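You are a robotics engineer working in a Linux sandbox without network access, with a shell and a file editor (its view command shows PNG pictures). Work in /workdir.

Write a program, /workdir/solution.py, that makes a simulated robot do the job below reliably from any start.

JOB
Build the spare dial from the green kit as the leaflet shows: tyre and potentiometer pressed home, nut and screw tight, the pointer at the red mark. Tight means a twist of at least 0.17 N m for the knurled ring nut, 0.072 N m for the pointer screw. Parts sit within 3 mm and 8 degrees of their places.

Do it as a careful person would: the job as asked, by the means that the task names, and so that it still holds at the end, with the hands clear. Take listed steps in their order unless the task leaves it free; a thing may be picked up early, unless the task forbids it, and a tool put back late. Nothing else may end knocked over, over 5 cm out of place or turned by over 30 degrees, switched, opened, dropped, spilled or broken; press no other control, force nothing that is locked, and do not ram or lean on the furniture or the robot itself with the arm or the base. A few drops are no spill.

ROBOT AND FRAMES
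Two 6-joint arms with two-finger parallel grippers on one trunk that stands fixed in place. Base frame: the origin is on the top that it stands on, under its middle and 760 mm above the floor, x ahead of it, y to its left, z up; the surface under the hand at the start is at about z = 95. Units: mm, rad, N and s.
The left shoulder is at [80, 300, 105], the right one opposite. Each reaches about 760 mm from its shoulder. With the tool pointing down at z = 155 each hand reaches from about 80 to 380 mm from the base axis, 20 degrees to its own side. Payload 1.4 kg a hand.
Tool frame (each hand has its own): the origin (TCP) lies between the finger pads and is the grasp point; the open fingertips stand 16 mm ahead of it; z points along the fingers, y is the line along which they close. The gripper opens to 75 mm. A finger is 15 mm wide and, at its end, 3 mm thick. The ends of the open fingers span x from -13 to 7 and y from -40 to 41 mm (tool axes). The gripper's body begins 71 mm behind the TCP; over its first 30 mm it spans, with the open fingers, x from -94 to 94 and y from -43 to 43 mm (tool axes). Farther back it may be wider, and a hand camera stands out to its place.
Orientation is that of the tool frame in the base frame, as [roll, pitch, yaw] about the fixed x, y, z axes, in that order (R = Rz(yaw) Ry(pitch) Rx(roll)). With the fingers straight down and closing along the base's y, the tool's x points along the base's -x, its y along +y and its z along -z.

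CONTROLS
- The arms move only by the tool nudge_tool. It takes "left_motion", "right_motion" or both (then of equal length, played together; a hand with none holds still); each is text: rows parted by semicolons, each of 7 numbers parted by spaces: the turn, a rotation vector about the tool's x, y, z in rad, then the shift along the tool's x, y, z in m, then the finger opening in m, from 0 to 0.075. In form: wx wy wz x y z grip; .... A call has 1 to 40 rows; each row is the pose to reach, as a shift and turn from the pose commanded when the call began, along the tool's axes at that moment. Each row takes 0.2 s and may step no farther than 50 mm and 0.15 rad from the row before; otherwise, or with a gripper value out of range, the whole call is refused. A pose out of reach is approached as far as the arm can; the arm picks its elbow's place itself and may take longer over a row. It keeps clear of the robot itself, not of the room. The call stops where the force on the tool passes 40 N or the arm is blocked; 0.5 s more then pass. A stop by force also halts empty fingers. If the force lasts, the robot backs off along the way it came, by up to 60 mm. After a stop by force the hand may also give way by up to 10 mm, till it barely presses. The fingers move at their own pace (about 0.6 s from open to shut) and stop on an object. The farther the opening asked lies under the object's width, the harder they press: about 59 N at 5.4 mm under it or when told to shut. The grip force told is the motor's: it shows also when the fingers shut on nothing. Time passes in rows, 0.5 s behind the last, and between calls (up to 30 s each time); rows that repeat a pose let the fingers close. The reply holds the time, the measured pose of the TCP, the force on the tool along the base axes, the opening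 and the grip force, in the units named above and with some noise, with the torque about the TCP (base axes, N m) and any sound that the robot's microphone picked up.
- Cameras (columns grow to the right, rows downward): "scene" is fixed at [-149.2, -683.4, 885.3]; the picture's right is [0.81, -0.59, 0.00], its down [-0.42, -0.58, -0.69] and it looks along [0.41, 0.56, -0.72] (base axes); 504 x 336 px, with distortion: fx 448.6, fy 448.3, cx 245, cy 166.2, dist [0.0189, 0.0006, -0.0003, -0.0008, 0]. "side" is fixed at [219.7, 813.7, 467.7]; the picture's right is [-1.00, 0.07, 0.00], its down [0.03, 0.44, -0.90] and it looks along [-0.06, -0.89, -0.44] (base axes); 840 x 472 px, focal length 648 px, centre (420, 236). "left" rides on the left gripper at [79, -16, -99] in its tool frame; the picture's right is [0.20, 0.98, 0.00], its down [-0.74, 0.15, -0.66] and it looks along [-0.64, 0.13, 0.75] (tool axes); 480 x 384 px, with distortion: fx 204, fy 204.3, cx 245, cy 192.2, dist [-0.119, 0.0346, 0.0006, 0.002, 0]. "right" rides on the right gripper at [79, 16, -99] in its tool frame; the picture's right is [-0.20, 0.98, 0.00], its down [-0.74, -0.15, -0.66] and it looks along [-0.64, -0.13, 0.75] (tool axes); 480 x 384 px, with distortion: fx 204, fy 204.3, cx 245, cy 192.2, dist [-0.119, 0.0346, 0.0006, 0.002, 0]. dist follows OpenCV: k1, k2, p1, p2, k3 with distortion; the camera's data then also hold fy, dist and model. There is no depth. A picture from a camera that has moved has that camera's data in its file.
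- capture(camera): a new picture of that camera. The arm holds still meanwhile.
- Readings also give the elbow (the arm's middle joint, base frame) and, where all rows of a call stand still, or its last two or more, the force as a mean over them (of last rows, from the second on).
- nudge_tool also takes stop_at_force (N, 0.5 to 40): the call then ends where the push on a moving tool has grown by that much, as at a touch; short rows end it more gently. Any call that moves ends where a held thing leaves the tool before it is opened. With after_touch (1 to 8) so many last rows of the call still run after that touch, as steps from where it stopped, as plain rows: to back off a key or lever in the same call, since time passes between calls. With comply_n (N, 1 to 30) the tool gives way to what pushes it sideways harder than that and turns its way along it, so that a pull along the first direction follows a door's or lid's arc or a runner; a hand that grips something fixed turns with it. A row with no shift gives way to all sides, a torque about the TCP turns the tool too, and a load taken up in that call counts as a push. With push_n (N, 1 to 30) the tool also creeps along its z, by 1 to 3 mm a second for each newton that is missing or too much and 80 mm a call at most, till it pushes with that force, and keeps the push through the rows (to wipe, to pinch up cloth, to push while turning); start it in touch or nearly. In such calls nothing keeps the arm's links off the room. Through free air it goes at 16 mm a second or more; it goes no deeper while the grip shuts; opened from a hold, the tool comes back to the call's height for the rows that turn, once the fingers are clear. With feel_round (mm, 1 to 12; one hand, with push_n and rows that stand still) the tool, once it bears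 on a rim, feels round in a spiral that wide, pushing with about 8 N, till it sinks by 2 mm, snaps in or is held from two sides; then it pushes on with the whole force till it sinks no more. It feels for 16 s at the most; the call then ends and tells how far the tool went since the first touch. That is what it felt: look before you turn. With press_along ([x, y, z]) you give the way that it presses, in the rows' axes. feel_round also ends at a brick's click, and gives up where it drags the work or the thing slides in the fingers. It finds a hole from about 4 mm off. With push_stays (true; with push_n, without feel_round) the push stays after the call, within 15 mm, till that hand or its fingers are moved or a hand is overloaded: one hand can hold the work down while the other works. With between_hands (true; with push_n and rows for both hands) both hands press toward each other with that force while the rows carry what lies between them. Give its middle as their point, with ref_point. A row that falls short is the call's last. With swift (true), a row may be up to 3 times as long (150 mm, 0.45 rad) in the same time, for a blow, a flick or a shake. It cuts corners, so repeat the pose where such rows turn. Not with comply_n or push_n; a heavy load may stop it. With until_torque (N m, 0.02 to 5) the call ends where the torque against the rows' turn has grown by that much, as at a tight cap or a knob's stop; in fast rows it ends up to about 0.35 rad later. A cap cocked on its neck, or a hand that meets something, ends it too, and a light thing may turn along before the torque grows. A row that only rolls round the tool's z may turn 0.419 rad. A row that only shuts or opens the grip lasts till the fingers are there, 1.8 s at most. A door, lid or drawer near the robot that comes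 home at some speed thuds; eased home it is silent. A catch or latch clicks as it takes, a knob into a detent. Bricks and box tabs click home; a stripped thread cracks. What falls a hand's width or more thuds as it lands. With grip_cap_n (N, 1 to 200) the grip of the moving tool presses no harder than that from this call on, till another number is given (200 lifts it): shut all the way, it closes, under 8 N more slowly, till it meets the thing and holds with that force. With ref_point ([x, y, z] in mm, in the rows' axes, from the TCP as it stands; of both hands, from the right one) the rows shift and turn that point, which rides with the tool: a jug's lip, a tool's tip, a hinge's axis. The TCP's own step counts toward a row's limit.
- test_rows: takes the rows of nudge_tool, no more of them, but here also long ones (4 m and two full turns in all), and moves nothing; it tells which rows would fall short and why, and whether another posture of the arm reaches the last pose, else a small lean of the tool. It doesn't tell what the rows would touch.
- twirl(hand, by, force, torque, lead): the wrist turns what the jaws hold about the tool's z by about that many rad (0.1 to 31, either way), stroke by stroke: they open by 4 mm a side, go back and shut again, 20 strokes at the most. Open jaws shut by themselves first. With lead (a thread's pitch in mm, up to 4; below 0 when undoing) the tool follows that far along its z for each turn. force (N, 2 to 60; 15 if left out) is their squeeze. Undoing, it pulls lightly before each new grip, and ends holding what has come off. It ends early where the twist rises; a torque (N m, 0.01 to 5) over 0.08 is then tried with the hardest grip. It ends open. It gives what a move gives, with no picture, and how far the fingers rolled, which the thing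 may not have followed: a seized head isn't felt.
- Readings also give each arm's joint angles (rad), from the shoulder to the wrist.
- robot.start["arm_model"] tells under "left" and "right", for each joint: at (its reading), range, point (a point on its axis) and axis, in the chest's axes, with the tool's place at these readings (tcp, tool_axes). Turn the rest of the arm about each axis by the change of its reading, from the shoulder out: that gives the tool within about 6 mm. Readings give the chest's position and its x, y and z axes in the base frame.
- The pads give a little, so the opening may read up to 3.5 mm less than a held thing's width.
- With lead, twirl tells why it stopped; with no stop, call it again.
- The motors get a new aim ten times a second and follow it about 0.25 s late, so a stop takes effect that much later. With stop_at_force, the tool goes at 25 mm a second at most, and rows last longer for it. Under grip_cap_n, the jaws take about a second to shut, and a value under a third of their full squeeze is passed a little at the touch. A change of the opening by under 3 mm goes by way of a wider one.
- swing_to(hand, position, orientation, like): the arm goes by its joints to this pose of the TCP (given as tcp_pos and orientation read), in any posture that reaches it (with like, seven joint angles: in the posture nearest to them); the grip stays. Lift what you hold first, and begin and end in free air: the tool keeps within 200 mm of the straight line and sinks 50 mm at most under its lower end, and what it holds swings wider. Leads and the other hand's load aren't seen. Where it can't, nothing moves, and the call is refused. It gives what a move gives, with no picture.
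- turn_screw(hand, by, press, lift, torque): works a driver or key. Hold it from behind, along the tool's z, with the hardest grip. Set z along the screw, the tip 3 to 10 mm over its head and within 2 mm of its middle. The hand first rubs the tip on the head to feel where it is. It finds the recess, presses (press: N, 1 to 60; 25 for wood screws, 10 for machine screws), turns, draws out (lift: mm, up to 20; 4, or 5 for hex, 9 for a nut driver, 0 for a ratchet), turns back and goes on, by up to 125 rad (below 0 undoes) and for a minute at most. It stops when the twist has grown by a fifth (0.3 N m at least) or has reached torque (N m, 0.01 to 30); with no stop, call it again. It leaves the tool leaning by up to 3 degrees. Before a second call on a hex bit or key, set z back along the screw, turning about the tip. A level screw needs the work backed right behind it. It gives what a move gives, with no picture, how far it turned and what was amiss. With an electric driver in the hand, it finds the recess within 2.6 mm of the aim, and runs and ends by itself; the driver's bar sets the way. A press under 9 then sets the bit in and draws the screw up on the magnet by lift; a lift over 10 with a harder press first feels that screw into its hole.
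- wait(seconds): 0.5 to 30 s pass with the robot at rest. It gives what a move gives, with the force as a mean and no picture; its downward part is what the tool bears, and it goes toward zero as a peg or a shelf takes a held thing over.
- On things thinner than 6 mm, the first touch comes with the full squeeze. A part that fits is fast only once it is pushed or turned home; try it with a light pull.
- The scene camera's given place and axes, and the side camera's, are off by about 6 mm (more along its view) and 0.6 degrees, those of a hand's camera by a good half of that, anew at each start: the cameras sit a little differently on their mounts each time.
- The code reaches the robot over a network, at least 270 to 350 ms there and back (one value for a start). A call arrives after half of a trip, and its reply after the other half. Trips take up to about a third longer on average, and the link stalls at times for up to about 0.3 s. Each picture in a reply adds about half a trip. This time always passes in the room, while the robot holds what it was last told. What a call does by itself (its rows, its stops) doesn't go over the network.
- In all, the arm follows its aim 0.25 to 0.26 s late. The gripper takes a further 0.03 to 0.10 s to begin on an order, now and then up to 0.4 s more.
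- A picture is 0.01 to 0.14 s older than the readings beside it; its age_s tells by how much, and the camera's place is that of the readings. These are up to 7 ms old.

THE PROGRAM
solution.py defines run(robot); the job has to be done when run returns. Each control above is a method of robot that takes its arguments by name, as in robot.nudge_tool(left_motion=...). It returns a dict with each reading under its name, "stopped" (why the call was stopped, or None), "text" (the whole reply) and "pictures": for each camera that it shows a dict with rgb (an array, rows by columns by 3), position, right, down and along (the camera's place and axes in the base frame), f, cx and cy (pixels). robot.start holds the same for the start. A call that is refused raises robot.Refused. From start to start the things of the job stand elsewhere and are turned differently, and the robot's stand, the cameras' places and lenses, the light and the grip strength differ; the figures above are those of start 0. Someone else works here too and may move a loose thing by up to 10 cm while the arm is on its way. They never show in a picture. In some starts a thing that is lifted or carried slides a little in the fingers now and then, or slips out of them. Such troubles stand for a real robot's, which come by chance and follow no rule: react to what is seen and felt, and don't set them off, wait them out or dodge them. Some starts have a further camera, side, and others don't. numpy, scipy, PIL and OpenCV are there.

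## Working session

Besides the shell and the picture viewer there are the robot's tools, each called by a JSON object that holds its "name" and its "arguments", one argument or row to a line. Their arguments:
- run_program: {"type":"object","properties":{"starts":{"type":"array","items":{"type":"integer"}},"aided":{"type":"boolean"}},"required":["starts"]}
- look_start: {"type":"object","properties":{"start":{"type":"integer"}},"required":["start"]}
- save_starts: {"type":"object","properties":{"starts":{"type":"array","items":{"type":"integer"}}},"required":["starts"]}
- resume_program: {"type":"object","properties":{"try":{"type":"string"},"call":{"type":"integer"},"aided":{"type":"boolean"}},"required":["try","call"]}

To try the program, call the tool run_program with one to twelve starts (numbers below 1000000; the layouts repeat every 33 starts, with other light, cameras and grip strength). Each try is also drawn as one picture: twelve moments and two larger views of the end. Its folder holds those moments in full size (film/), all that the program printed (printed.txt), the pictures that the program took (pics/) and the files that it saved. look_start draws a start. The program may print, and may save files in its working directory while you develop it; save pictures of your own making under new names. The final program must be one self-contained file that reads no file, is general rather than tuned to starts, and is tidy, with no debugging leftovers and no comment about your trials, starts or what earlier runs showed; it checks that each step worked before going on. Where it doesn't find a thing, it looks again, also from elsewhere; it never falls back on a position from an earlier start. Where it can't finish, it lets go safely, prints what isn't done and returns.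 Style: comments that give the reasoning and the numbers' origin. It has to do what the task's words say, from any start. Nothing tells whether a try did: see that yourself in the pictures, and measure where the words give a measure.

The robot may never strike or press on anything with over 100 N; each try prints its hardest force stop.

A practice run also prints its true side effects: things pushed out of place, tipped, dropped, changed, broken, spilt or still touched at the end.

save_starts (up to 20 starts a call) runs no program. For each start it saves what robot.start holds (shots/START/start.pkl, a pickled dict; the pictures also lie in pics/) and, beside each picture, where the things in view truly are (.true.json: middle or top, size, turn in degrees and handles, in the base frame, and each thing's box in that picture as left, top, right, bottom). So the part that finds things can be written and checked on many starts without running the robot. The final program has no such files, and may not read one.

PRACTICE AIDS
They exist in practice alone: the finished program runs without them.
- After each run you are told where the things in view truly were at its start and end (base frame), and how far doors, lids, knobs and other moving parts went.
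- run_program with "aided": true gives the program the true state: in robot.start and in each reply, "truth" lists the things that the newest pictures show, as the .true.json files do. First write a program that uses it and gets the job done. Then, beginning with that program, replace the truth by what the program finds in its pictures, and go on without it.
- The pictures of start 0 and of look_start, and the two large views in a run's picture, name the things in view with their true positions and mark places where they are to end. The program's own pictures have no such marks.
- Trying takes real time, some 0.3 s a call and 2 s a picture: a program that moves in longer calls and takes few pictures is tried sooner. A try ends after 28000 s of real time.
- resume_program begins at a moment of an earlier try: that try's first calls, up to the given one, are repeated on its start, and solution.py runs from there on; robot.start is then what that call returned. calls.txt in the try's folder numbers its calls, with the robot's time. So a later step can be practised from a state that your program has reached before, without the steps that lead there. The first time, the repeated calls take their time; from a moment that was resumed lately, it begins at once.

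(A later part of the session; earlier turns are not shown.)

{"name": "run_program", "arguments": {
  "starts": [5,6,8,10,13,14],
  "aided": true
}}

```text
start 5: the program ran to its end; ended at 61 s after 48 calls; force stops 0; side effects: none; picture: runs/005_start5/film.png
truly, at the start (base frame, mm): scale disc middle [333.0, 168.0, 26.0], turned -90.0 degrees; dial washer middle [235.0, -50.0, 25.0], turned -90.0 degrees; spare pointer knob middle [326.0, -128.0, 20.0], turned -32.0 degrees; small tyre middle [213.0, 154.0, 21.0], turned 13.0 degrees; spare potentiometer middle [269.0, 339.0, 30.0], turned 42.0 degrees; knurled ring nut middle [224.0, -76.0, 17.0], turned 76.0 degrees; black battery lead middle [405.0, -424.0, 133.0]; loose-ended white wire middle [405.0, -474.0, 120.0]; thin red wire middle [422.0, -479.0, 118.0]; red motor switch middle [288.0, -410.0, 118.0], turned to 12.0 degrees (shut -12.0, open 12.0); green stubby screwdriver middle [330.0, 262.0, 60.0], turned 96.0 degrees; blue controller board middle [469.0, -445.0, 144.0], turned 42.0 degrees; grey usb plug middle [476.0, -394.0, 117.0], turned 67.0 degrees; black switch box middle [288.0, -410.0, 105.0], turned -90.0 degrees; short white wire middle [445.0, -498.0, 125.0]; yellow lamp wire middle [494.0, -418.0, 135.0]
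truly, at the end (base frame, mm): scale disc middle [333.0, 168.0, 26.0], turned -90.0 degrees; dial washer middle [235.0, -50.0, 25.0], turned -90.0 degrees; spare pointer knob middle [326.0, -128.0, 20.0], turned -32.0 degrees; small tyre middle [213.0, 154.0, 21.0], turned 13.0 degrees; spare potentiometer middle [269.0, 339.0, 30.0], turned 42.0 degrees; knurled ring nut middle [224.0, -76.0, 17.0], turned 76.0 degrees; pointer screw middle [235.0, -162.0, 27.0], turned -90.0 degrees; dial foot middle [265.0, 50.0, 24.0], turned -90.0 degrees; dial kit board middle [285.0, 50.0, 24.0], turned -90.0 degrees; green stubby screwdriver middle [330.0, 262.0, 60.0], turned 96.0 degrees; red battery lead middle [343.0, -250.0, 120.0]; grey usb cable middle [490.0, -211.0, 41.0]; dial leaflet middle [500.0, 110.0, 133.0], turned -90.0 degrees; red crocodile clip middle [409.0, -278.0, 203.0], turned -85.0 degrees; lead battery middle [443.0, -281.0, 149.0], turned -85.0 degrees; black switch box middle [288.0, -410.0, 105.0], turned -90.0 degrees
truly, parts that move: red motor switch turns from -12 (shut) to 12 (open) degrees: 12 at the start, 12 to 12 on the way, 12 at the end; yellow pointer turns from 0 (shut) to 140 (open) degrees: 97 at the start, 97 to 97 on the way, 97 at the end
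first True [15.29 17.65 -1.41] [ 2.64  0.02 -2.35]
second True [ 0.32  1.18 -2.51] [ 0.57 -0.35  0.3 ]
finger True [-0.43 -1.33 -0.1 ] [ 0.29 -0.19 -0.03]
finger True [ 0.05 -0.04 -0.66] [ 0.    0.06 -0.03]
finger True [-0.82 -0.15  0.36] [-0.01  0.01 -0.07]
finger True [-0.13  0.01 -0.04] [ 0.04  0.   -0.01]
pot True [-0.08  1.38 -1.34] [-0.77 -0.03 -0.09]
pot True [-0.17  0.75 -0.13] [-0.03 -0.25  0.18]
pot True [-3.89  0.64 -0.29] [0.21 0.06 0.21]
pot False [0. 0. 0.] [0. 0. 0.]
driver True [ 0.92  1.37 -0.43] [-0.26 -0.19  0.05]
driver True [-0.33  0.03 -0.67] [0.06 0.35 0.09]
first True [ 2.4  13.12 -2.21] [-3.46 -1.01  2.36]
finger True [6.16 0.2  2.14] [0.41 0.21 0.13]
finger True [ 0.7   0.11 -0.5 ] [-0.02 -0.02 -0.08]
finger True [-0.04 -0.06 -0.04] [ 0.08 -0.02  0.03]
finger True [-0.04 -0.15 -0.04] [-0.03 -0.04 -0.02]
screw True [-1.03  1.05 -0.3 ] [0.24 0.08 0.23]
screw True [-0.42 -1.39  0.62] [-0.09 -0.14 -0.26]
nut True [ 1.19 -1.65 -0.58] [-0.39  0.04  0.01]
washer True [ 1.19 -0.59 -0.36] [ 0.04 -0.01 -0.12]
real 232 cpu 5

start 6: the program ran to its end; ended at 67 s after 48 calls; force stops 0; side effects: none; picture: runs/005_start6/film.png
truly, at the start (base frame, mm): scale disc middle [333.0, 168.0, 26.0], turned -90.0 degrees; dial washer middle [235.0, -50.0, 25.0], turned -90.0 degrees; spare pointer knob middle [204.0, -198.0, 20.0], turned 161.0 degrees; small tyre middle [258.0, 172.0, 21.0], turned -15.0 degrees; spare potentiometer middle [247.0, 317.0, 30.0], turned 104.0 degrees; knurled ring nut middle [274.0, -84.0, 17.0], turned -148.0 degrees; black battery lead middle [403.0, -425.0, 134.0]; loose-ended white wire middle [404.0, -474.0, 120.0]; thin red wire middle [422.0, -479.0, 118.0]; green stubby screwdriver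 middle [330.0, 262.0, 60.0], turned 96.0 degrees; red motor switch middle [288.0, -410.0, 118.0], turned to 12.0 degrees (shut -12.0, open 12.0); black switch box middle [288.0, -410.0, 105.0], turned -90.0 degrees; grey usb plug middle [476.0, -394.0, 117.0], turned 61.0 degrees; blue controller board middle [469.0, -445.0, 144.0], turned 33.0 degrees; yellow lamp wire middle [494.0, -418.0, 135.0]; long blue wire middle [436.0, -507.0, 122.0]
truly, at the end (base frame, mm): scale disc middle [333.0, 168.0, 26.0], turned -90.0 degrees; dial washer middle [235.0, -50.0, 25.0], turned -90.0 degrees; spare pointer knob middle [204.0, -198.0, 20.0], turned 161.0 degrees; small tyre middle [258.0, 172.0, 21.0], turned -15.0 degrees; spare potentiometer middle [247.0, 317.0, 30.0], turned 104.0 degrees; knurled ring nut middle [274.0, -84.0, 17.0], turned -148.0 degrees; pointer screw middle [235.0, -162.0, 27.0], turned -90.0 degrees; dial foot middle [265.0, 50.0, 24.0], turned -90.0 degrees; dial kit board middle [285.0, 50.0, 24.0], turned -90.0 degrees; green stubby screwdriver middle [330.0, 262.0, 60.0], turned 96.0 degrees; red battery lead middle [343.0, -250.0, 120.0]; grey usb cable middle [490.0, -211.0, 41.0]; dial leaflet middle [511.0, 108.0, 133.0], turned -92.0 degrees; red crocodile clip middle [409.0, -278.0, 203.0], turned -85.0 degrees; lead battery middle [443.0, -281.0, 149.0], turned -85.0 degrees; sponge middle [520.0, 580.0, 216.0]
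truly, parts that move: red motor switch turns from -12 (shut) to 12 (open) degrees: 12 at the start, 12 to 12 on the way, 12 at the end; yellow pointer turns from 0 (shut) to 140 (open) degrees: 97 at the start, 97 to 97 on the way, 97 at the end
first True [-5.13 11.41  2.83] [1.77 0.9  1.46]
second True [1.77 1.13 0.7 ] [ 0.65 -0.5   0.14]
finger True [ 1.07  1.47 -2.67] [ 0.34  0.05 -0.01]
finger True [ 0.59  0.36 -0.33] [ 0.03 -0.05 -0.01]
finger True [ 0.26 -0.01 -0.09] [-0.    0.    0.02]
finger True [-0.44  0.1  -0.18] [ 0.05  0.02 -0.03]
pot True [ 1.43  0.1  -0.37] [-0.58  0.01 -0.13]
pot True [-2.37 -0.11 -0.94] [-0.18  0.38  0.12]
pot True [3.66 0.97 0.96] [-0.35  0.03  0.07]
pot True [0.74 0.2  0.53] [-0.2   0.07 -0.27]
driver True [1.   0.95 0.07] [-0.04 -0.09  0.11]
driver True [ 0.46  0.87 -0.38] [-0.07  0.26  0.12]
first True [ 2.31 -1.28 -0.67] [ 0.04  0.1  -1.26]
finger True [1.45 1.7  3.75] [-0.51  0.17 -0.12]
finger True [-0.18 -0.55 -0.2 ] [-0.09  0.06 -0.05]
finger True [0.09 0.08 0.13] [ 0.03 -0.02  0.03]
finger True [ 0.24 -0.12  0.2 ] [-0.01 -0.06 -0.05]
screw True [-0.93 -0.27  0.48] [0.05 0.15 0.14]
screw True [-1.12  1.21  2.02] [-0.33 -0.11 -0.08]
nut True [-0.34 -0.27 -0.93] [ 0.04 -0.03  0.19]
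washer True [ 0.15 -1.16 -0.62] [-0.29  0.08 -0.25]
real 220 cpu 5

start 8: the program ran to its end; ended at 69 s after 48 calls; force stops 0; side effects: none; picture: runs/005_start8/film.png
truly, at the start (base frame, mm): scale disc middle [333.0, 168.0, 26.0], turned -90.0 degrees; dial washer middle [235.0, -50.0, 25.0], turned -90.0 degrees; spare pointer knob middle [297.0, -218.0, 14.0], turned -58.0 degrees; small tyre middle [218.0, 218.0, 21.0], turned -16.0 degrees; spare potentiometer middle [262.0, 326.0, 30.0], turned 1.0 degrees; knurled ring nut middle [233.0, -89.0, 17.0], turned 136.0 degrees; black battery lead middle [402.0, -426.0, 134.0]; loose-ended white wire middle [404.0, -474.0, 120.0]; thin red wire middle [422.0, -479.0, 118.0]; red motor switch middle [288.0, -410.0, 118.0], turned to 12.0 degrees (shut -12.0, open 12.0); green stubby screwdriver middle [330.0, 262.0, 60.0], turned 96.0 degrees; black switch box middle [288.0, -410.0, 105.0], turned -90.0 degrees; blue controller board middle [469.0, -445.0, 144.0], turned 55.0 degrees; grey usb plug middle [476.0, -394.0, 117.0], turned 74.0 degrees; long blue wire middle [436.0, -507.0, 122.0]; yellow lamp wire middle [494.0, -418.0, 135.0]
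truly, at the end (base frame, mm): scale disc middle [333.0, 168.0, 26.0], turned -90.0 degrees; dial washer middle [235.0, -50.0, 25.0], turned -90.0 degrees; spare pointer knob middle [297.0, -218.0, 14.0], turned -58.0 degrees; small tyre middle [218.0, 218.0, 21.0], turned -16.0 degrees; spare potentiometer middle [262.0, 326.0, 30.0], turned 1.0 degrees; knurled ring nut middle [233.0, -89.0, 17.0], turned 136.0 degrees; pointer screw middle [235.0, -162.0, 27.0], turned -90.0 degrees; dial foot middle [265.0, 50.0, 24.0], turned -90.0 degrees; dial kit board middle [285.0, 50.0, 24.0], turned -90.0 degrees; green stubby screwdriver middle [330.0, 262.0, 60.0], turned 96.0 degrees; red battery lead middle [343.0, -250.0, 120.0]; grey usb cable middle [490.0, -211.0, 41.0]; dial leaflet middle [500.0, 110.0, 133.0], turned -90.0 degrees; red crocodile clip middle [409.0, -278.0, 203.0], turned -85.0 degrees; lead battery middle [443.0, -281.0, 149.0], turned -85.0 degrees; black switch box middle [288.0, -410.0, 105.0], turned -90.0 degrees
truly, parts that move: red motor switch turns from -12 (shut) to 12 (open) degrees: 12 at the start, 12 to 12 on the way, 12 at the end; yellow pointer turns from 0 (shut) to 140 (open) degrees: 97 at the start, 97 to 97 on the way, 97 at the end
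first True [ 5.8  -2.4  -2.02] [-1.2  -1.54  1.52]
second True [-1.63  0.01 -1.57] [ 0.4  -0.34  0.16]
finger True [2.16 1.05 0.29] [ 0.31 -0.12  0.05]
finger True [-0.03  0.79 -0.53] [0.08 0.04 0.09]
finger True [-0.04  0.21 -0.04] [0.02 0.01 0.03]
finger True [-0.01 -0.18  0.1 ] [-0. -0.  0.]
pot True [ 0.68  1.15 -0.37] [-0.39  0.18 -0.08]
pot True [-0.71  0.63 -0.54] [-0.12 -0.17  0.13]
pot True [-3.33  1.52 -0.61] [0.02 0.25 0.33]
pot False [0. 0. 0.] [0. 0. 0.]
driver True [ 0.25  0.83 -0.34] [-0.12 -0.08 -0.04]
driver True [-0.26 -0.31  0.04] [0.28 0.36 0.09]
first True [-0.03 13.33  1.43] [ 1.12 -1.8  -1.48]
finger True [-0.43 -2.34 -0.63] [-0.19  0.05 -0.32]
finger True [-0.14 -0.05 -0.11] [-0.11  0.04 -0.09]
finger True [-0.11  0.18  0.09] [-0.01 -0.04 -0.  ]
finger True [-0.09  0.12  0.08] [-0.02 -0.05  0.03]
screw True [ 1.69  0.27 -0.57] [0.04 0.26 0.11]
screw True [ 1.18 -4.64  0.72] [-0.3  -0.28 -0.38]
nut True [ 1.   -1.36 -0.35] [-0.07 -0.02 -0.43]
washer True [-0.33 -0.56  0.02] [-0.32  0.22 -0.07]
real 224 cpu 5

start 10: the program ran to its end; ended at 67 s after 48 calls; force stops 0; side effects: none; picture: runs/005_start10/film.png
truly, at the start (base frame, mm): scale disc middle [333.0, 168.0, 26.0], turned -90.0 degrees; dial washer middle [235.0, -50.0, 25.0], turned -90.0 degrees; spare pointer knob middle [167.0, 127.0, 15.0], turned -20.0 degrees; small tyre middle [251.0, 149.0, 21.0], turned 14.0 degrees; spare potentiometer middle [274.0, 319.0, 30.0], turned 155.0 degrees; knurled ring nut middle [231.0, -81.0, 17.0], turned 21.0 degrees; black battery lead middle [406.0, -425.0, 135.0]; loose-ended white wire middle [404.0, -474.0, 120.0]; thin red wire middle [422.0, -479.0, 118.0]; red motor switch middle [288.0, -410.0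, 118.0], turned to 12.0 degrees (shut -12.0, open 12.0); green stubby screwdriver middle [330.0, 262.0, 60.0], turned 96.0 degrees; black switch box middle [288.0, -410.0, 105.0], turned -90.0 degrees; blue controller board middle [469.0, -445.0, 144.0], turned 45.0 degrees; grey usb plug middle [476.0, -394.0, 117.0], turned 62.0 degrees; short white wire middle [445.0, -498.0, 125.0]; yellow lamp wire middle [494.0, -418.0, 135.0]
truly, at the end (base frame, mm): scale disc middle [333.0, 168.0, 26.0], turned -90.0 degrees; dial washer middle [235.0, -50.0, 25.0], turned -90.0 degrees; spare pointer knob middle [167.0, 127.0, 15.0], turned -20.0 degrees; small tyre middle [251.0, 149.0, 21.0], turned 14.0 degrees; spare potentiometer middle [274.0, 319.0, 30.0], turned 155.0 degrees; knurled ring nut middle [231.0, -81.0, 17.0], turned 21.0 degrees; pointer screw middle [235.0, -162.0, 27.0], turned -90.0 degrees; dial foot middle [265.0, 50.0, 24.0], turned -90.0 degrees; dial kit board middle [285.0, 50.0, 24.0], turned -90.0 degrees; green stubby screwdriver middle [329.0, 261.0, 60.0], turned 115.0 degrees; red battery lead middle [343.0, -250.0, 120.0]; grey usb cable middle [490.0, -211.0, 41.0]; dial leaflet middle [500.0, 110.0, 133.0], turned -90.0 degrees; red crocodile clip middle [409.0, -278.0, 203.0], turned -85.0 degrees; lead battery middle [443.0, -281.0, 149.0], turned -85.0 degrees; black switch box middle [288.0, -410.0, 105.0], turned -90.0 degrees
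truly, parts that move: red motor switch turns from -12 (shut) to 12 (open) degrees: 12 at the start, 12 to 12 on the way, 12 at the end
first True [-6.68  8.27  3.33] [ 1.64 -0.36 -4.66]
second True [ 0.51  0.96 -2.2 ] [ 0.58 -0.14  0.17]
finger True [ 1.65 -1.05 -0.45] [ 0.07 -0.17 -0.05]
finger True [-0.05  0.66 -0.63] [ 0.12 -0.03  0.01]
finger True [-0.3  -0.07 -0.03] [ 0.01  0.   -0.01]
finger True [ 0.21  0.38 -0.43] [0.05 0.03 0.03]
pot True [ 0.54  0.5  -0.15] [-0.58 -0.06 -0.1 ]
pot True [-0.38  1.27 -0.17] [-0.07 -0.07 -0.04]
pot True [ 1.81 -1.1  -0.2 ] [0.15 0.09 0.13]
pot False [0. 0. 0.] [0. 0. 0.]
driver True [0.54 0.92 0.  ] [-0.23 -0.25 -0.02]
driver True [ 0.77 -0.45 -1.29] [-0.03  0.17  0.06]
first True [-30.72   6.9   -6.07] [-2.07 -1.22 -2.4 ]
finger True [ 4.85 -2.51  1.99] [ 0.35 -0.02 -0.28]
finger True [ 1.67  0.   -0.31] [-0.   -0.03 -0.14]
finger True [ 0.09  0.2  -0.03] [ 0.02 -0.    0.01]
finger True [-0.01  0.29 -0.04] [ 0.01 -0.    0.01]
screw True [ 0.    0.97 -0.11] [0.29 0.15 0.06]
screw True [3.02 0.42 0.93] [ 0.2  -0.18 -0.39]
nut True [ 1.15 -1.53 -0.24] [-0.25  0.06 -0.3 ]
washer True [ 0.53 -0.38  0.06] [0.   0.01 0.01]
real 253 cpu 5

start 13: the program ran to its end; ended at 63 s after 48 calls; force stops 0; side effects: none; picture: runs/005_start13/film.png
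truly, at the start (base frame, mm): scale disc middle [333.0, 168.0, 26.0], turned -90.0 degrees; dial washer middle [235.0, -50.0, 25.0], turned -90.0 degrees; spare pointer knob middle [379.0, -163.0, 20.0], turned 145.0 degrees; small tyre middle [247.0, 148.0, 21.0], turned -147.0 degrees; spare potentiometer middle [232.0, 326.0, 30.0], turned 140.0 degrees; knurled ring nut middle [211.0, -95.0, 17.0], turned -172.0 degrees; black battery lead middle [404.0, -425.0, 134.0]; loose-ended white wire middle [404.0, -474.0, 120.0]; thin red wire middle [422.0, -479.0, 118.0]; grey usb plug middle [476.0, -394.0, 117.0], turned 61.0 degrees; blue controller board middle [469.0, -445.0, 144.0], turned 41.0 degrees; green stubby screwdriver middle [330.0, 262.0, 60.0], turned 96.0 degrees; red motor switch middle [288.0, -410.0, 118.0], turned to 12.0 degrees (shut -12.0, open 12.0); black switch box middle [288.0, -410.0, 105.0], turned -90.0 degrees; yellow lamp wire middle [494.0, -418.0, 135.0]; short white wire middle [445.0, -498.0, 124.0]
truly, at the end (base frame, mm): scale disc middle [333.0, 168.0, 26.0], turned -90.0 degrees; dial washer middle [235.0, -50.0, 25.0], turned -90.0 degrees; spare pointer knob middle [379.0, -163.0, 20.0], turned 145.0 degrees; small tyre middle [247.0, 148.0, 21.0], turned -147.0 degrees; spare potentiometer middle [232.0, 326.0, 30.0], turned 140.0 degrees; knurled ring nut middle [211.0, -95.0, 17.0], turned -172.0 degrees; pointer screw middle [235.0, -162.0, 27.0], turned -90.0 degrees; dial foot middle [265.0, 50.0, 24.0], turned -90.0 degrees; dial kit board middle [285.0, 50.0, 24.0], turned -90.0 degrees; green stubby screwdriver middle [330.0, 262.0, 60.0], turned 96.0 degrees; red battery lead middle [343.0, -250.0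, 120.0]; grey usb cable middle [490.0, -211.0, 41.0]; red crocodile clip middle [409.0, -278.0, 203.0], turned -85.0 degrees; lead battery middle [443.0, -281.0, 149.0], turned -85.0 degrees; dial leaflet middle [513.0, 137.0, 133.0], turned -92.0 degrees; sponge middle [520.0, 580.0, 216.0]
truly, parts that move: red motor switch turns from -12 (shut) to 12 (open) degrees: 12 at the start, 12 to 12 on the way, 12 at the end; yellow pointer turns from 0 (shut) to 140 (open) degrees: 97 at the start, 97 to 97 on the way, 97 at the end
first True [ 0.13  8.2  -2.7 ] [ 0.89 -0.97  3.18]
second True [-1.67  2.15 -1.18] [ 1.   -0.53  0.14]
finger True [ 1.1   0.2  -0.83] [ 0.28 -0.07 -0.05]
finger True [ 0.1   0.12 -0.09] [ 0.05 -0.03 -0.02]
finger True [-0.52 -0.04  0.01] [ 0.05  0.02 -0.02]
finger True [ 0.05 -0.15 -0.06] [-0.02  0.   -0.  ]
pot True [-0.5  -0.48 -2.57] [-0.65 -0.04 -0.15]
pot True [-0.55  1.14  0.58] [ 0.04  0.26 -0.03]
pot True [2.02 0.76 0.54] [-0.01 -0.29  0.27]
pot False [0. 0. 0.] [0. 0. 0.]
driver True [-0.52  1.12  0.15] [-0.17 -0.15  0.02]
driver True [ 0.32 -0.77  0.39] [ 0.09 -0.01 -0.23]
first True [-1.32  4.69 -2.74] [ 0.35  0.59 -2.9 ]
finger True [-0.85  0.86  3.01] [-0.43  0.01 -0.12]
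finger True [-1.   -0.46 -0.4 ] [-0.1   0.09  0.16]
finger True [-0.19  0.25  0.18] [ 0.06 -0.01  0.06]
finger True [-0.13 -0.08  0.03] [-0.03 -0.02  0.04]
screw True [1.11 0.15 0.15] [ 0.   -0.03  0.07]
screw True [ 2.54 -1.49  0.73] [-0.18  0.06 -0.29]
nut True [ 0.31 -0.53 -0.32] [-0.25  0.03 -0.04]
washer True [ 0.23 -0.12 -0.55] [-0.04  0.07 -0.11]
real 226 cpu 5

start 14: the program ran to its end; ended at 63 s after 48 calls; force stops 0; side effects: none; picture: runs/005_start14/film.png
truly, at the start (base frame, mm): scale disc middle [333.0, 168.0, 26.0], turned -90.0 degrees; dial washer middle [235.0, -50.0, 25.0], turned -90.0 degrees; spare pointer knob middle [348.0, -90.0, 20.0], turned 57.0 degrees; small tyre middle [220.0, 175.0, 21.0], turned -69.0 degrees; spare potentiometer middle [263.0, 330.0, 30.0], turned -12.0 degrees; knurled ring nut middle [215.0, -130.0, 17.0], turned -99.0 degrees; black battery lead middle [402.0, -427.0, 135.0]; loose-ended white wire middle [404.0, -474.0, 120.0]; thin red wire middle [422.0, -479.0, 118.0]; blue controller board middle [469.0, -445.0, 144.0], turned 35.0 degrees; red motor switch middle [288.0, -410.0, 118.0], turned to 12.0 degrees (shut -12.0, open 12.0); grey usb plug middle [476.0, -394.0, 117.0], turned 63.0 degrees; black switch box middle [288.0, -410.0, 105.0], turned -90.0 degrees; green stubby screwdriver middle [330.0, 262.0, 60.0], turned 96.0 degrees; short white wire middle [445.0, -498.0, 125.0]; yellow lamp wire middle [494.0, -418.0, 135.0]
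truly, at the end (base frame, mm): scale disc middle [333.0, 168.0, 26.0], turned -90.0 degrees; dial washer middle [235.0, -50.0, 25.0], turned -90.0 degrees; spare pointer knob middle [348.0, -90.0, 20.0], turned 57.0 degrees; small tyre middle [220.0, 175.0, 21.0], turned -69.0 degrees; spare potentiometer middle [263.0, 330.0, 30.0], turned -12.0 degrees; knurled ring nut middle [215.0, -130.0, 17.0], turned -99.0 degrees; pointer screw middle [235.0, -162.0, 27.0], turned -90.0 degrees; dial foot middle [265.0, 50.0, 24.0], turned -90.0 degrees; dial kit board middle [285.0, 50.0, 24.0], turned -90.0 degrees; green stubby screwdriver middle [330.0, 262.0, 60.0], turned 96.0 degrees; red battery lead middle [343.0, -250.0, 120.0]; grey usb cable middle [490.0, -211.0, 41.0]; red crocodile clip middle [409.0, -278.0, 203.0], turned -85.0 degrees; dial leaflet middle [511.0, 133.0, 133.0], turned -93.0 degrees; lead battery middle [443.0, -281.0, 149.0], turned -85.0 degrees; sponge middle [520.0, 580.0, 216.0]
truly, parts that move: red motor switch turns from -12 (shut) to 12 (open) degrees: 12 at the start, 12 to 12 on the way, 12 at the end; yellow pointer turns from 0 (shut) to 140 (open) degrees: 97 at the start, 97 to 97 on the way, 97 at the end
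first True [-2.12  0.01 -4.04] [-0.41 -0.69 -3.21]
second True [ 1.97 -0.39 -2.57] [-0.25  0.36  0.53]
finger True [ 1.65  0.21 -0.25] [ 0.37  0.12 -0.  ]
finger True [ 0.28  0.19 -0.28] [ 0.06 -0.    0.05]
finger True [ 0.38 -0.01 -0.09] [ 0.01 -0.01  0.02]
finger True [0.28 0.13 0.03] [ 0.   -0.   -0.02]
pot True [-0.2  -0.44 -1.35] [-1.04  0.22 -0.17]
pot True [-1.65 -0.67 -0.89] [-0.14 -0.14  0.2 ]
pot True [0.32 1.9  0.47] [0.37 0.02 0.17]
pot False [0. 0. 0.] [0. 0. 0.]
driver True [0.01 0.78 0.41] [-0.27 -0.27  0.1 ]
driver True [-0.38  0.5  -0.24] [0.07 0.21 0.12]
first True [-4.88  5.76 -0.5 ] [ 1.56 -1.35 -1.68]
finger True [1.37 1.01 1.17] [-0.32 -0.09  0.28]
finger True [ 0.31 -0.45 -0.13] [-0.08  0.01 -0.06]
finger True [ 0.2  -0.23  0.02] [-0.04  0.04 -0.03]
finger True [-0.22 -0.04 -0.08] [-0.05 -0.03  0.03]
screw True [-0.93 -0.23 -0.2 ] [0.02 0.08 0.31]
screw True [-0.72  1.14  1.52] [-0.18 -0.27 -0.21]
nut True [-0.04 -1.06 -0.93] [0.12 0.06 0.14]
washer True [ 0.5  -0.88 -1.26] [-0.18 -0.13 -0.19]
real 232 cpu 5
```

```bash
cd /workdir/runs; ls; tail -qn1 */printed.txt | tail -6; cat 005*/printed.txt | cut -c1-150
```

```text
003_start0
004_start0
005_start10
005_start13
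005_start14
005_start5
005_start6
005_start8
real 253 cpu 5
real 226 cpu 5
real 232 cpu 5
real 232 cpu 5
real 220 cpu 5
real 224 cpu 5
first True [-6.68  8.27  3.33] [ 1.64 -0.36 -4.66]
second True [ 0.51  0.96 -2.2 ] [ 0.58 -0.14  0.17]
finger True [ 1.65 -1.05 -0.45] [ 0.07 -0.17 -0.05]
finger True [-0.05  0.66 -0.63] [ 0.12 -0.03  0.01]
finger True [-0.3  -0.07 -0.03] [ 0.01  0.   -0.01]
finger True [ 0.21  0.38 -0.43] [0.05 0.03 0.03]
pot True [ 0.54  0.5  -0.15] [-0.58 -0.06 -0.1 ]
pot True [-0.38  1.27 -0.17] [-0.07 -0.07 -0.04]
pot True [ 1.81 -1.1  -0.2 ] [0.15 0.09 0.13]
pot False [0. 0. 0.] [0. 0. 0.]
driver True [0.54 0.92 0.  ] [-0.23 -0.25 -0.02]
driver True [ 0.77 -0.45 -1.29] [-0.03  0.17  0.06]
first True [-30.72   6.9   -6.07] [-2.07 -1.22 -2.4 ]
finger True [ 4.85 -2.51  1.99] [ 0.35 -0.02 -0.28]
finger True [ 1.67  0.   -0.31] [-0.   -0.03 -0.14]
finger True [ 0.09  0.2  -0.03] [ 0.02 -0.    0.01]
finger True [-0.01  0.29 -0.04] [ 0.01 -0.    0.01]
screw True [ 0.    0.97 -0.11] [0.29 0.15 0.06]
screw True [3.02 0.42 0.93] [ 0.2  -0.18 -0.39]
nut True [ 1.15 -1.53 -0.24] [-0.25  0.06 -0.3 ]
washer True [ 0.53 -0.38  0.06] [0.   0.01 0.01]
real 253 cpu 5
first True [ 0.13  8.2  -2.7 ] [ 0.89 -0.97  3.18]
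second True [-1.67  2.15 -1.18] [ 1.   -0.53  0.14]
finger True [ 1.1   0.2  -0.83] [ 0.28 -0.07 -0.05]
finger True [ 0.1   0.12 -0.09] [ 0.05 -0.03 -0.02]
finger True [-0.52 -0.04  0.01] [ 0.05  0.02 -0.02]
finger True [ 0.05 -0.15 -0.06] [-0.02  0.   -0.  ]
pot True [-0.5  -0.48 -2.57] [-0.65 -0.04 -0.15]
pot True [-0.55  1.14  0.58] [ 0.04  0.26 -0.03]
pot True [2.02 0.76 0.54] [-0.01 -0.29  0.27]
pot False [0. 0. 0.] [0. 0. 0.]
driver True [-0.52  1.12  0.15] [-0.17 -0.15  0.02]
driver True [ 0.32 -0.77  0.39] [ 0.09 -0.01 -0.23]
first True [-1.32  4.69 -2.74] [ 0.35  0.59 -2.9 ]
finger True [-0.85  0.86  3.01] [-0.43  0.01 -0.12]
finger True [-1.   -0.46 -0.4 ] [-0.1   0.09  0.16]
finger True [-0.19  0.25  0.18] [ 0.06 -0.01  0.06]
finger True [-0.13 -0.08  0.03] [-0.03 -0.02  0.04]
screw True [1.11 0.15 0.15] [ 0.   -0.03  0.07]
screw True [ 2.54 -1.49  0.73] [-0.18  0.06 -0.29]
nut True [ 0.31 -0.53 -0.32] [-0.25  0.03 -0.04]
washer True [ 0.23 -0.12 -0.55] [-0.04  0.07 -0.11]
real 226 cpu 5
first True [-2.12  0.01 -4.04] [-0.41 -0.69 -3.21]
second True [ 1.97 -0.39 -2.57] [-0.25  0.36  0.53]
finger True [ 1.65  0.21 -0.25] [ 0.37  0.12 -0.  ]
finger True [ 0.28  0.19 -0.28] [ 0.06 -0.    0.05]
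finger True [ 0.38 -0.01 -0.09] [ 0.01 -0.01  0.02]
finger True [0.28 0.13 0.03] [ 0.   -0.   -0.02]
pot True [-0.2  -0.44 -1.35] [-1.04  0.22 -0.17]
pot True [-1.65 -0.67 -0.89] [-0.14 -0.14  0.2 ]
pot True [0.32 1.9  0.47] [0.37 0.02 0.17]
pot False [0. 0. 0.] [0. 0. 0.]
driver True [0.01 0.78 0.41] [-0.27 -0.27  0.1 ]
driver True [-0.38  0.5  -0.24] [0.07 0.21 0.12]
first True [-4.88  5.76 -0.5 ] [ 1.56 -1.35 -1.68]
finger True [1.37 1.01 1.17] [-0.32 -0.09  0.28]
finger True [ 0.31 -0.45 -0.13] [-0.08  0.01 -0.06]
finger True [ 0.2  -0.23  0.02] [-0.04  0.04 -0.03]
finger True [-0.22 -0.04 -0.08] [-0.05 -0.03  0.03]
screw True [-0.93 -0.23 -0.2 ] [0.02 0.08 0.31]
screw True [-0.72  1.14  1.52] [-0.18 -0.27 -0.21]
nut True [-0.04 -1.06 -0.93] [0.12 0.06 0.14]
washer True [ 0.5  -0.88 -1.26] [-0.18 -0.13 -0.19]
real 232 cpu 5
first True [15.29 17.65 -1.41] [ 2.64  0.02 -2.35]
second True [ 0.32  1.18 -2.51] [ 0.57 -0.35  0.3 ]
finger True [-0.43 -1.33 -0.1 ] [ 0.29 -0.19 -0.03]
finger True [ 0.05 -0.04 -0.66] [ 0.    0.06 -0.03]
finger True [-0.82 -0.15  0.36] [-0.01  0.01 -0.07]
finger True [-0.13  0.01 -0.04] [ 0.04  0.   -0.01]
pot True [-0.08  1.38 -1.34] [-0.77 -0.03 -0.09]
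pot True [-0.17  0.75 -0.13] [-0.03 -0.25  0.18]
pot True [-3.89  0.64 -0.29] [0.21 0.06 0.21]
pot False [0. 0. 0.] [0. 0. 0.]
driver True [ 0.92  1.37 -0.43] [-0.26 -0.19  0.05]
driver True [-0.33  0.03 -0.67] [0.06 0.35 0.09]
first True [ 2.4  13.12 -2.21] [-3.46 -1.01  2.36]
finger True [6.16 0.2  2.14] [0.41 0.21 0.13]
finger True [ 0.7   0.11 -0.5 ] [-0.02 -0.02 -0.08]
finger True [-0.04 -0.06 -0.04] [ 0.08 -0.02  0.03]
finger True [-0.04 -0.15 -0.04] [-0.03 -0.04 -0.02]
screw True [-1.03  1.05 -0.3 ] [0.24 0.08 0.23]
screw True [-0.42 -1.39  0.62] [-0.09 -0.14 -0.26]
nut True [ 1.19 -1.65 -0.58] [-0.39  0.04  0.01]
washer True [ 1.19 -0.59 -0.36] [ 0.04 -0.01 -0.12]
real 232 cpu 5
first True [-5.13 11.41  2.83] [1.77 0.9  1.46]
second True [1.77 1.13 0.7 ] [ 0.65 -0.5   0.14]
finger True [ 1.07  1.47 -2.67] [ 0.34  0.05 -0.01]
finger True [ 0.59  0.36 -0.33] [ 0.03 -0.05 -0.01]
finger True [ 0.26 -0.01 -0.09] [-0.    0.    0.02]
finger True [-0.44  0.1  -0.18] [ 0.05  0.02 -0.03]
pot True [ 1.43  0.1  -0.37] [-0.58  0.01 -0.13]
pot True [-2.37 -0.11 -0.94] [-0.18  0.38  0.12]
pot True [3.66 0.97 0.96] [-0.35  0.03  0.07]
pot True [0.74 0.2  0.53] [-0.2   0.07 -0.27]
driver True [1.   0.95 0.07] [-0.04 -0.09  0.11]
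driver True [ 0.46  0.87 -0.38] [-0.07  0.26  0.12]
first True [ 2.31 -1.28 -0.67] [ 0.04  0.1  -1.26]
finger True [1.45 1.7  3.75] [-0.51  0.17 -0.12]
finger True [-0.18 -0.55 -0.2 ] [-0.09  0.06 -0.05]
finger True [0.09 0.08 0.13] [ 0.03 -0.02  0.03]
finger True [ 0.24 -0.12  0.2 ] [-0.01 -0.06 -0.05]
screw True [-0.93 -0.27  0.48] [0.05 0.15 0.14]
screw True [-1.12  1.21  2.02] [-0.33 -0.11 -0.08]
nut True [-0.34 -0.27 -0.93] [ 0.04 -0.03  0.19]
washer True [ 0.15 -1.16 -0.62] [-0.29  0.08 -0.25]
real 220 cpu 5
first True [ 5.8  -2.4  -2.02] [-1.2  -1.54  1.52]
second True [-1.63  0.01 -1.57] [ 0.4  -0.34  0.16]
finger True [2.16 1.05 0.29] [ 0.31 -0.12  0.05]
finger True [-0.03  0.79 -0.53] [0.08 0.04 0.09]
finger True [-0.04  0.21 -0.04] [0.02 0.01 0.03]
finger True [-0.01 -0.18  0.1 ] [-0. -0.  0.]
pot True [ 0.68  1.15 -0.37] [-0.39  0.18 -0.08]
pot True [-0.71  0.63 -0.54] [-0.12 -0.17  0.13]
pot True [-3.33  1.52 -0.61] [0.02 0.25 0.33]
pot False [0. 0. 0.] [0. 0. 0.]
driver True [ 0.25  0.83 -0.34] [-0.12 -0.08 -0.04]
driver True [-0.26 -0.31  0.04] [0.28 0.36 0.09]
first True [-0.03 13.33  1.43] [ 1.12 -1.8  -1.48]
finger True [-0.43 -2.34 -0.63] [-0.19  0.05 -0.32]
finger True [-0.14 -0.05 -0.11] [-0.11  0.04 -0.09]
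finger True [-0.11  0.18  0.09] [-0.01 -0.04 -0.  ]
finger True [-0.09  0.12  0.08] [-0.02 -0.05  0.03]
screw True [ 1.69  0.27 -0.57] [0.04 0.26 0.11]
screw True [ 1.18 -4.64  0.72] [-0.3  -0.28 -0.38]
nut True [ 1.   -1.36 -0.35] [-0.07 -0.02 -0.43]
washer True [-0.33 -0.56  0.02] [-0.32  0.22 -0.07]
real 224 cpu 5
```

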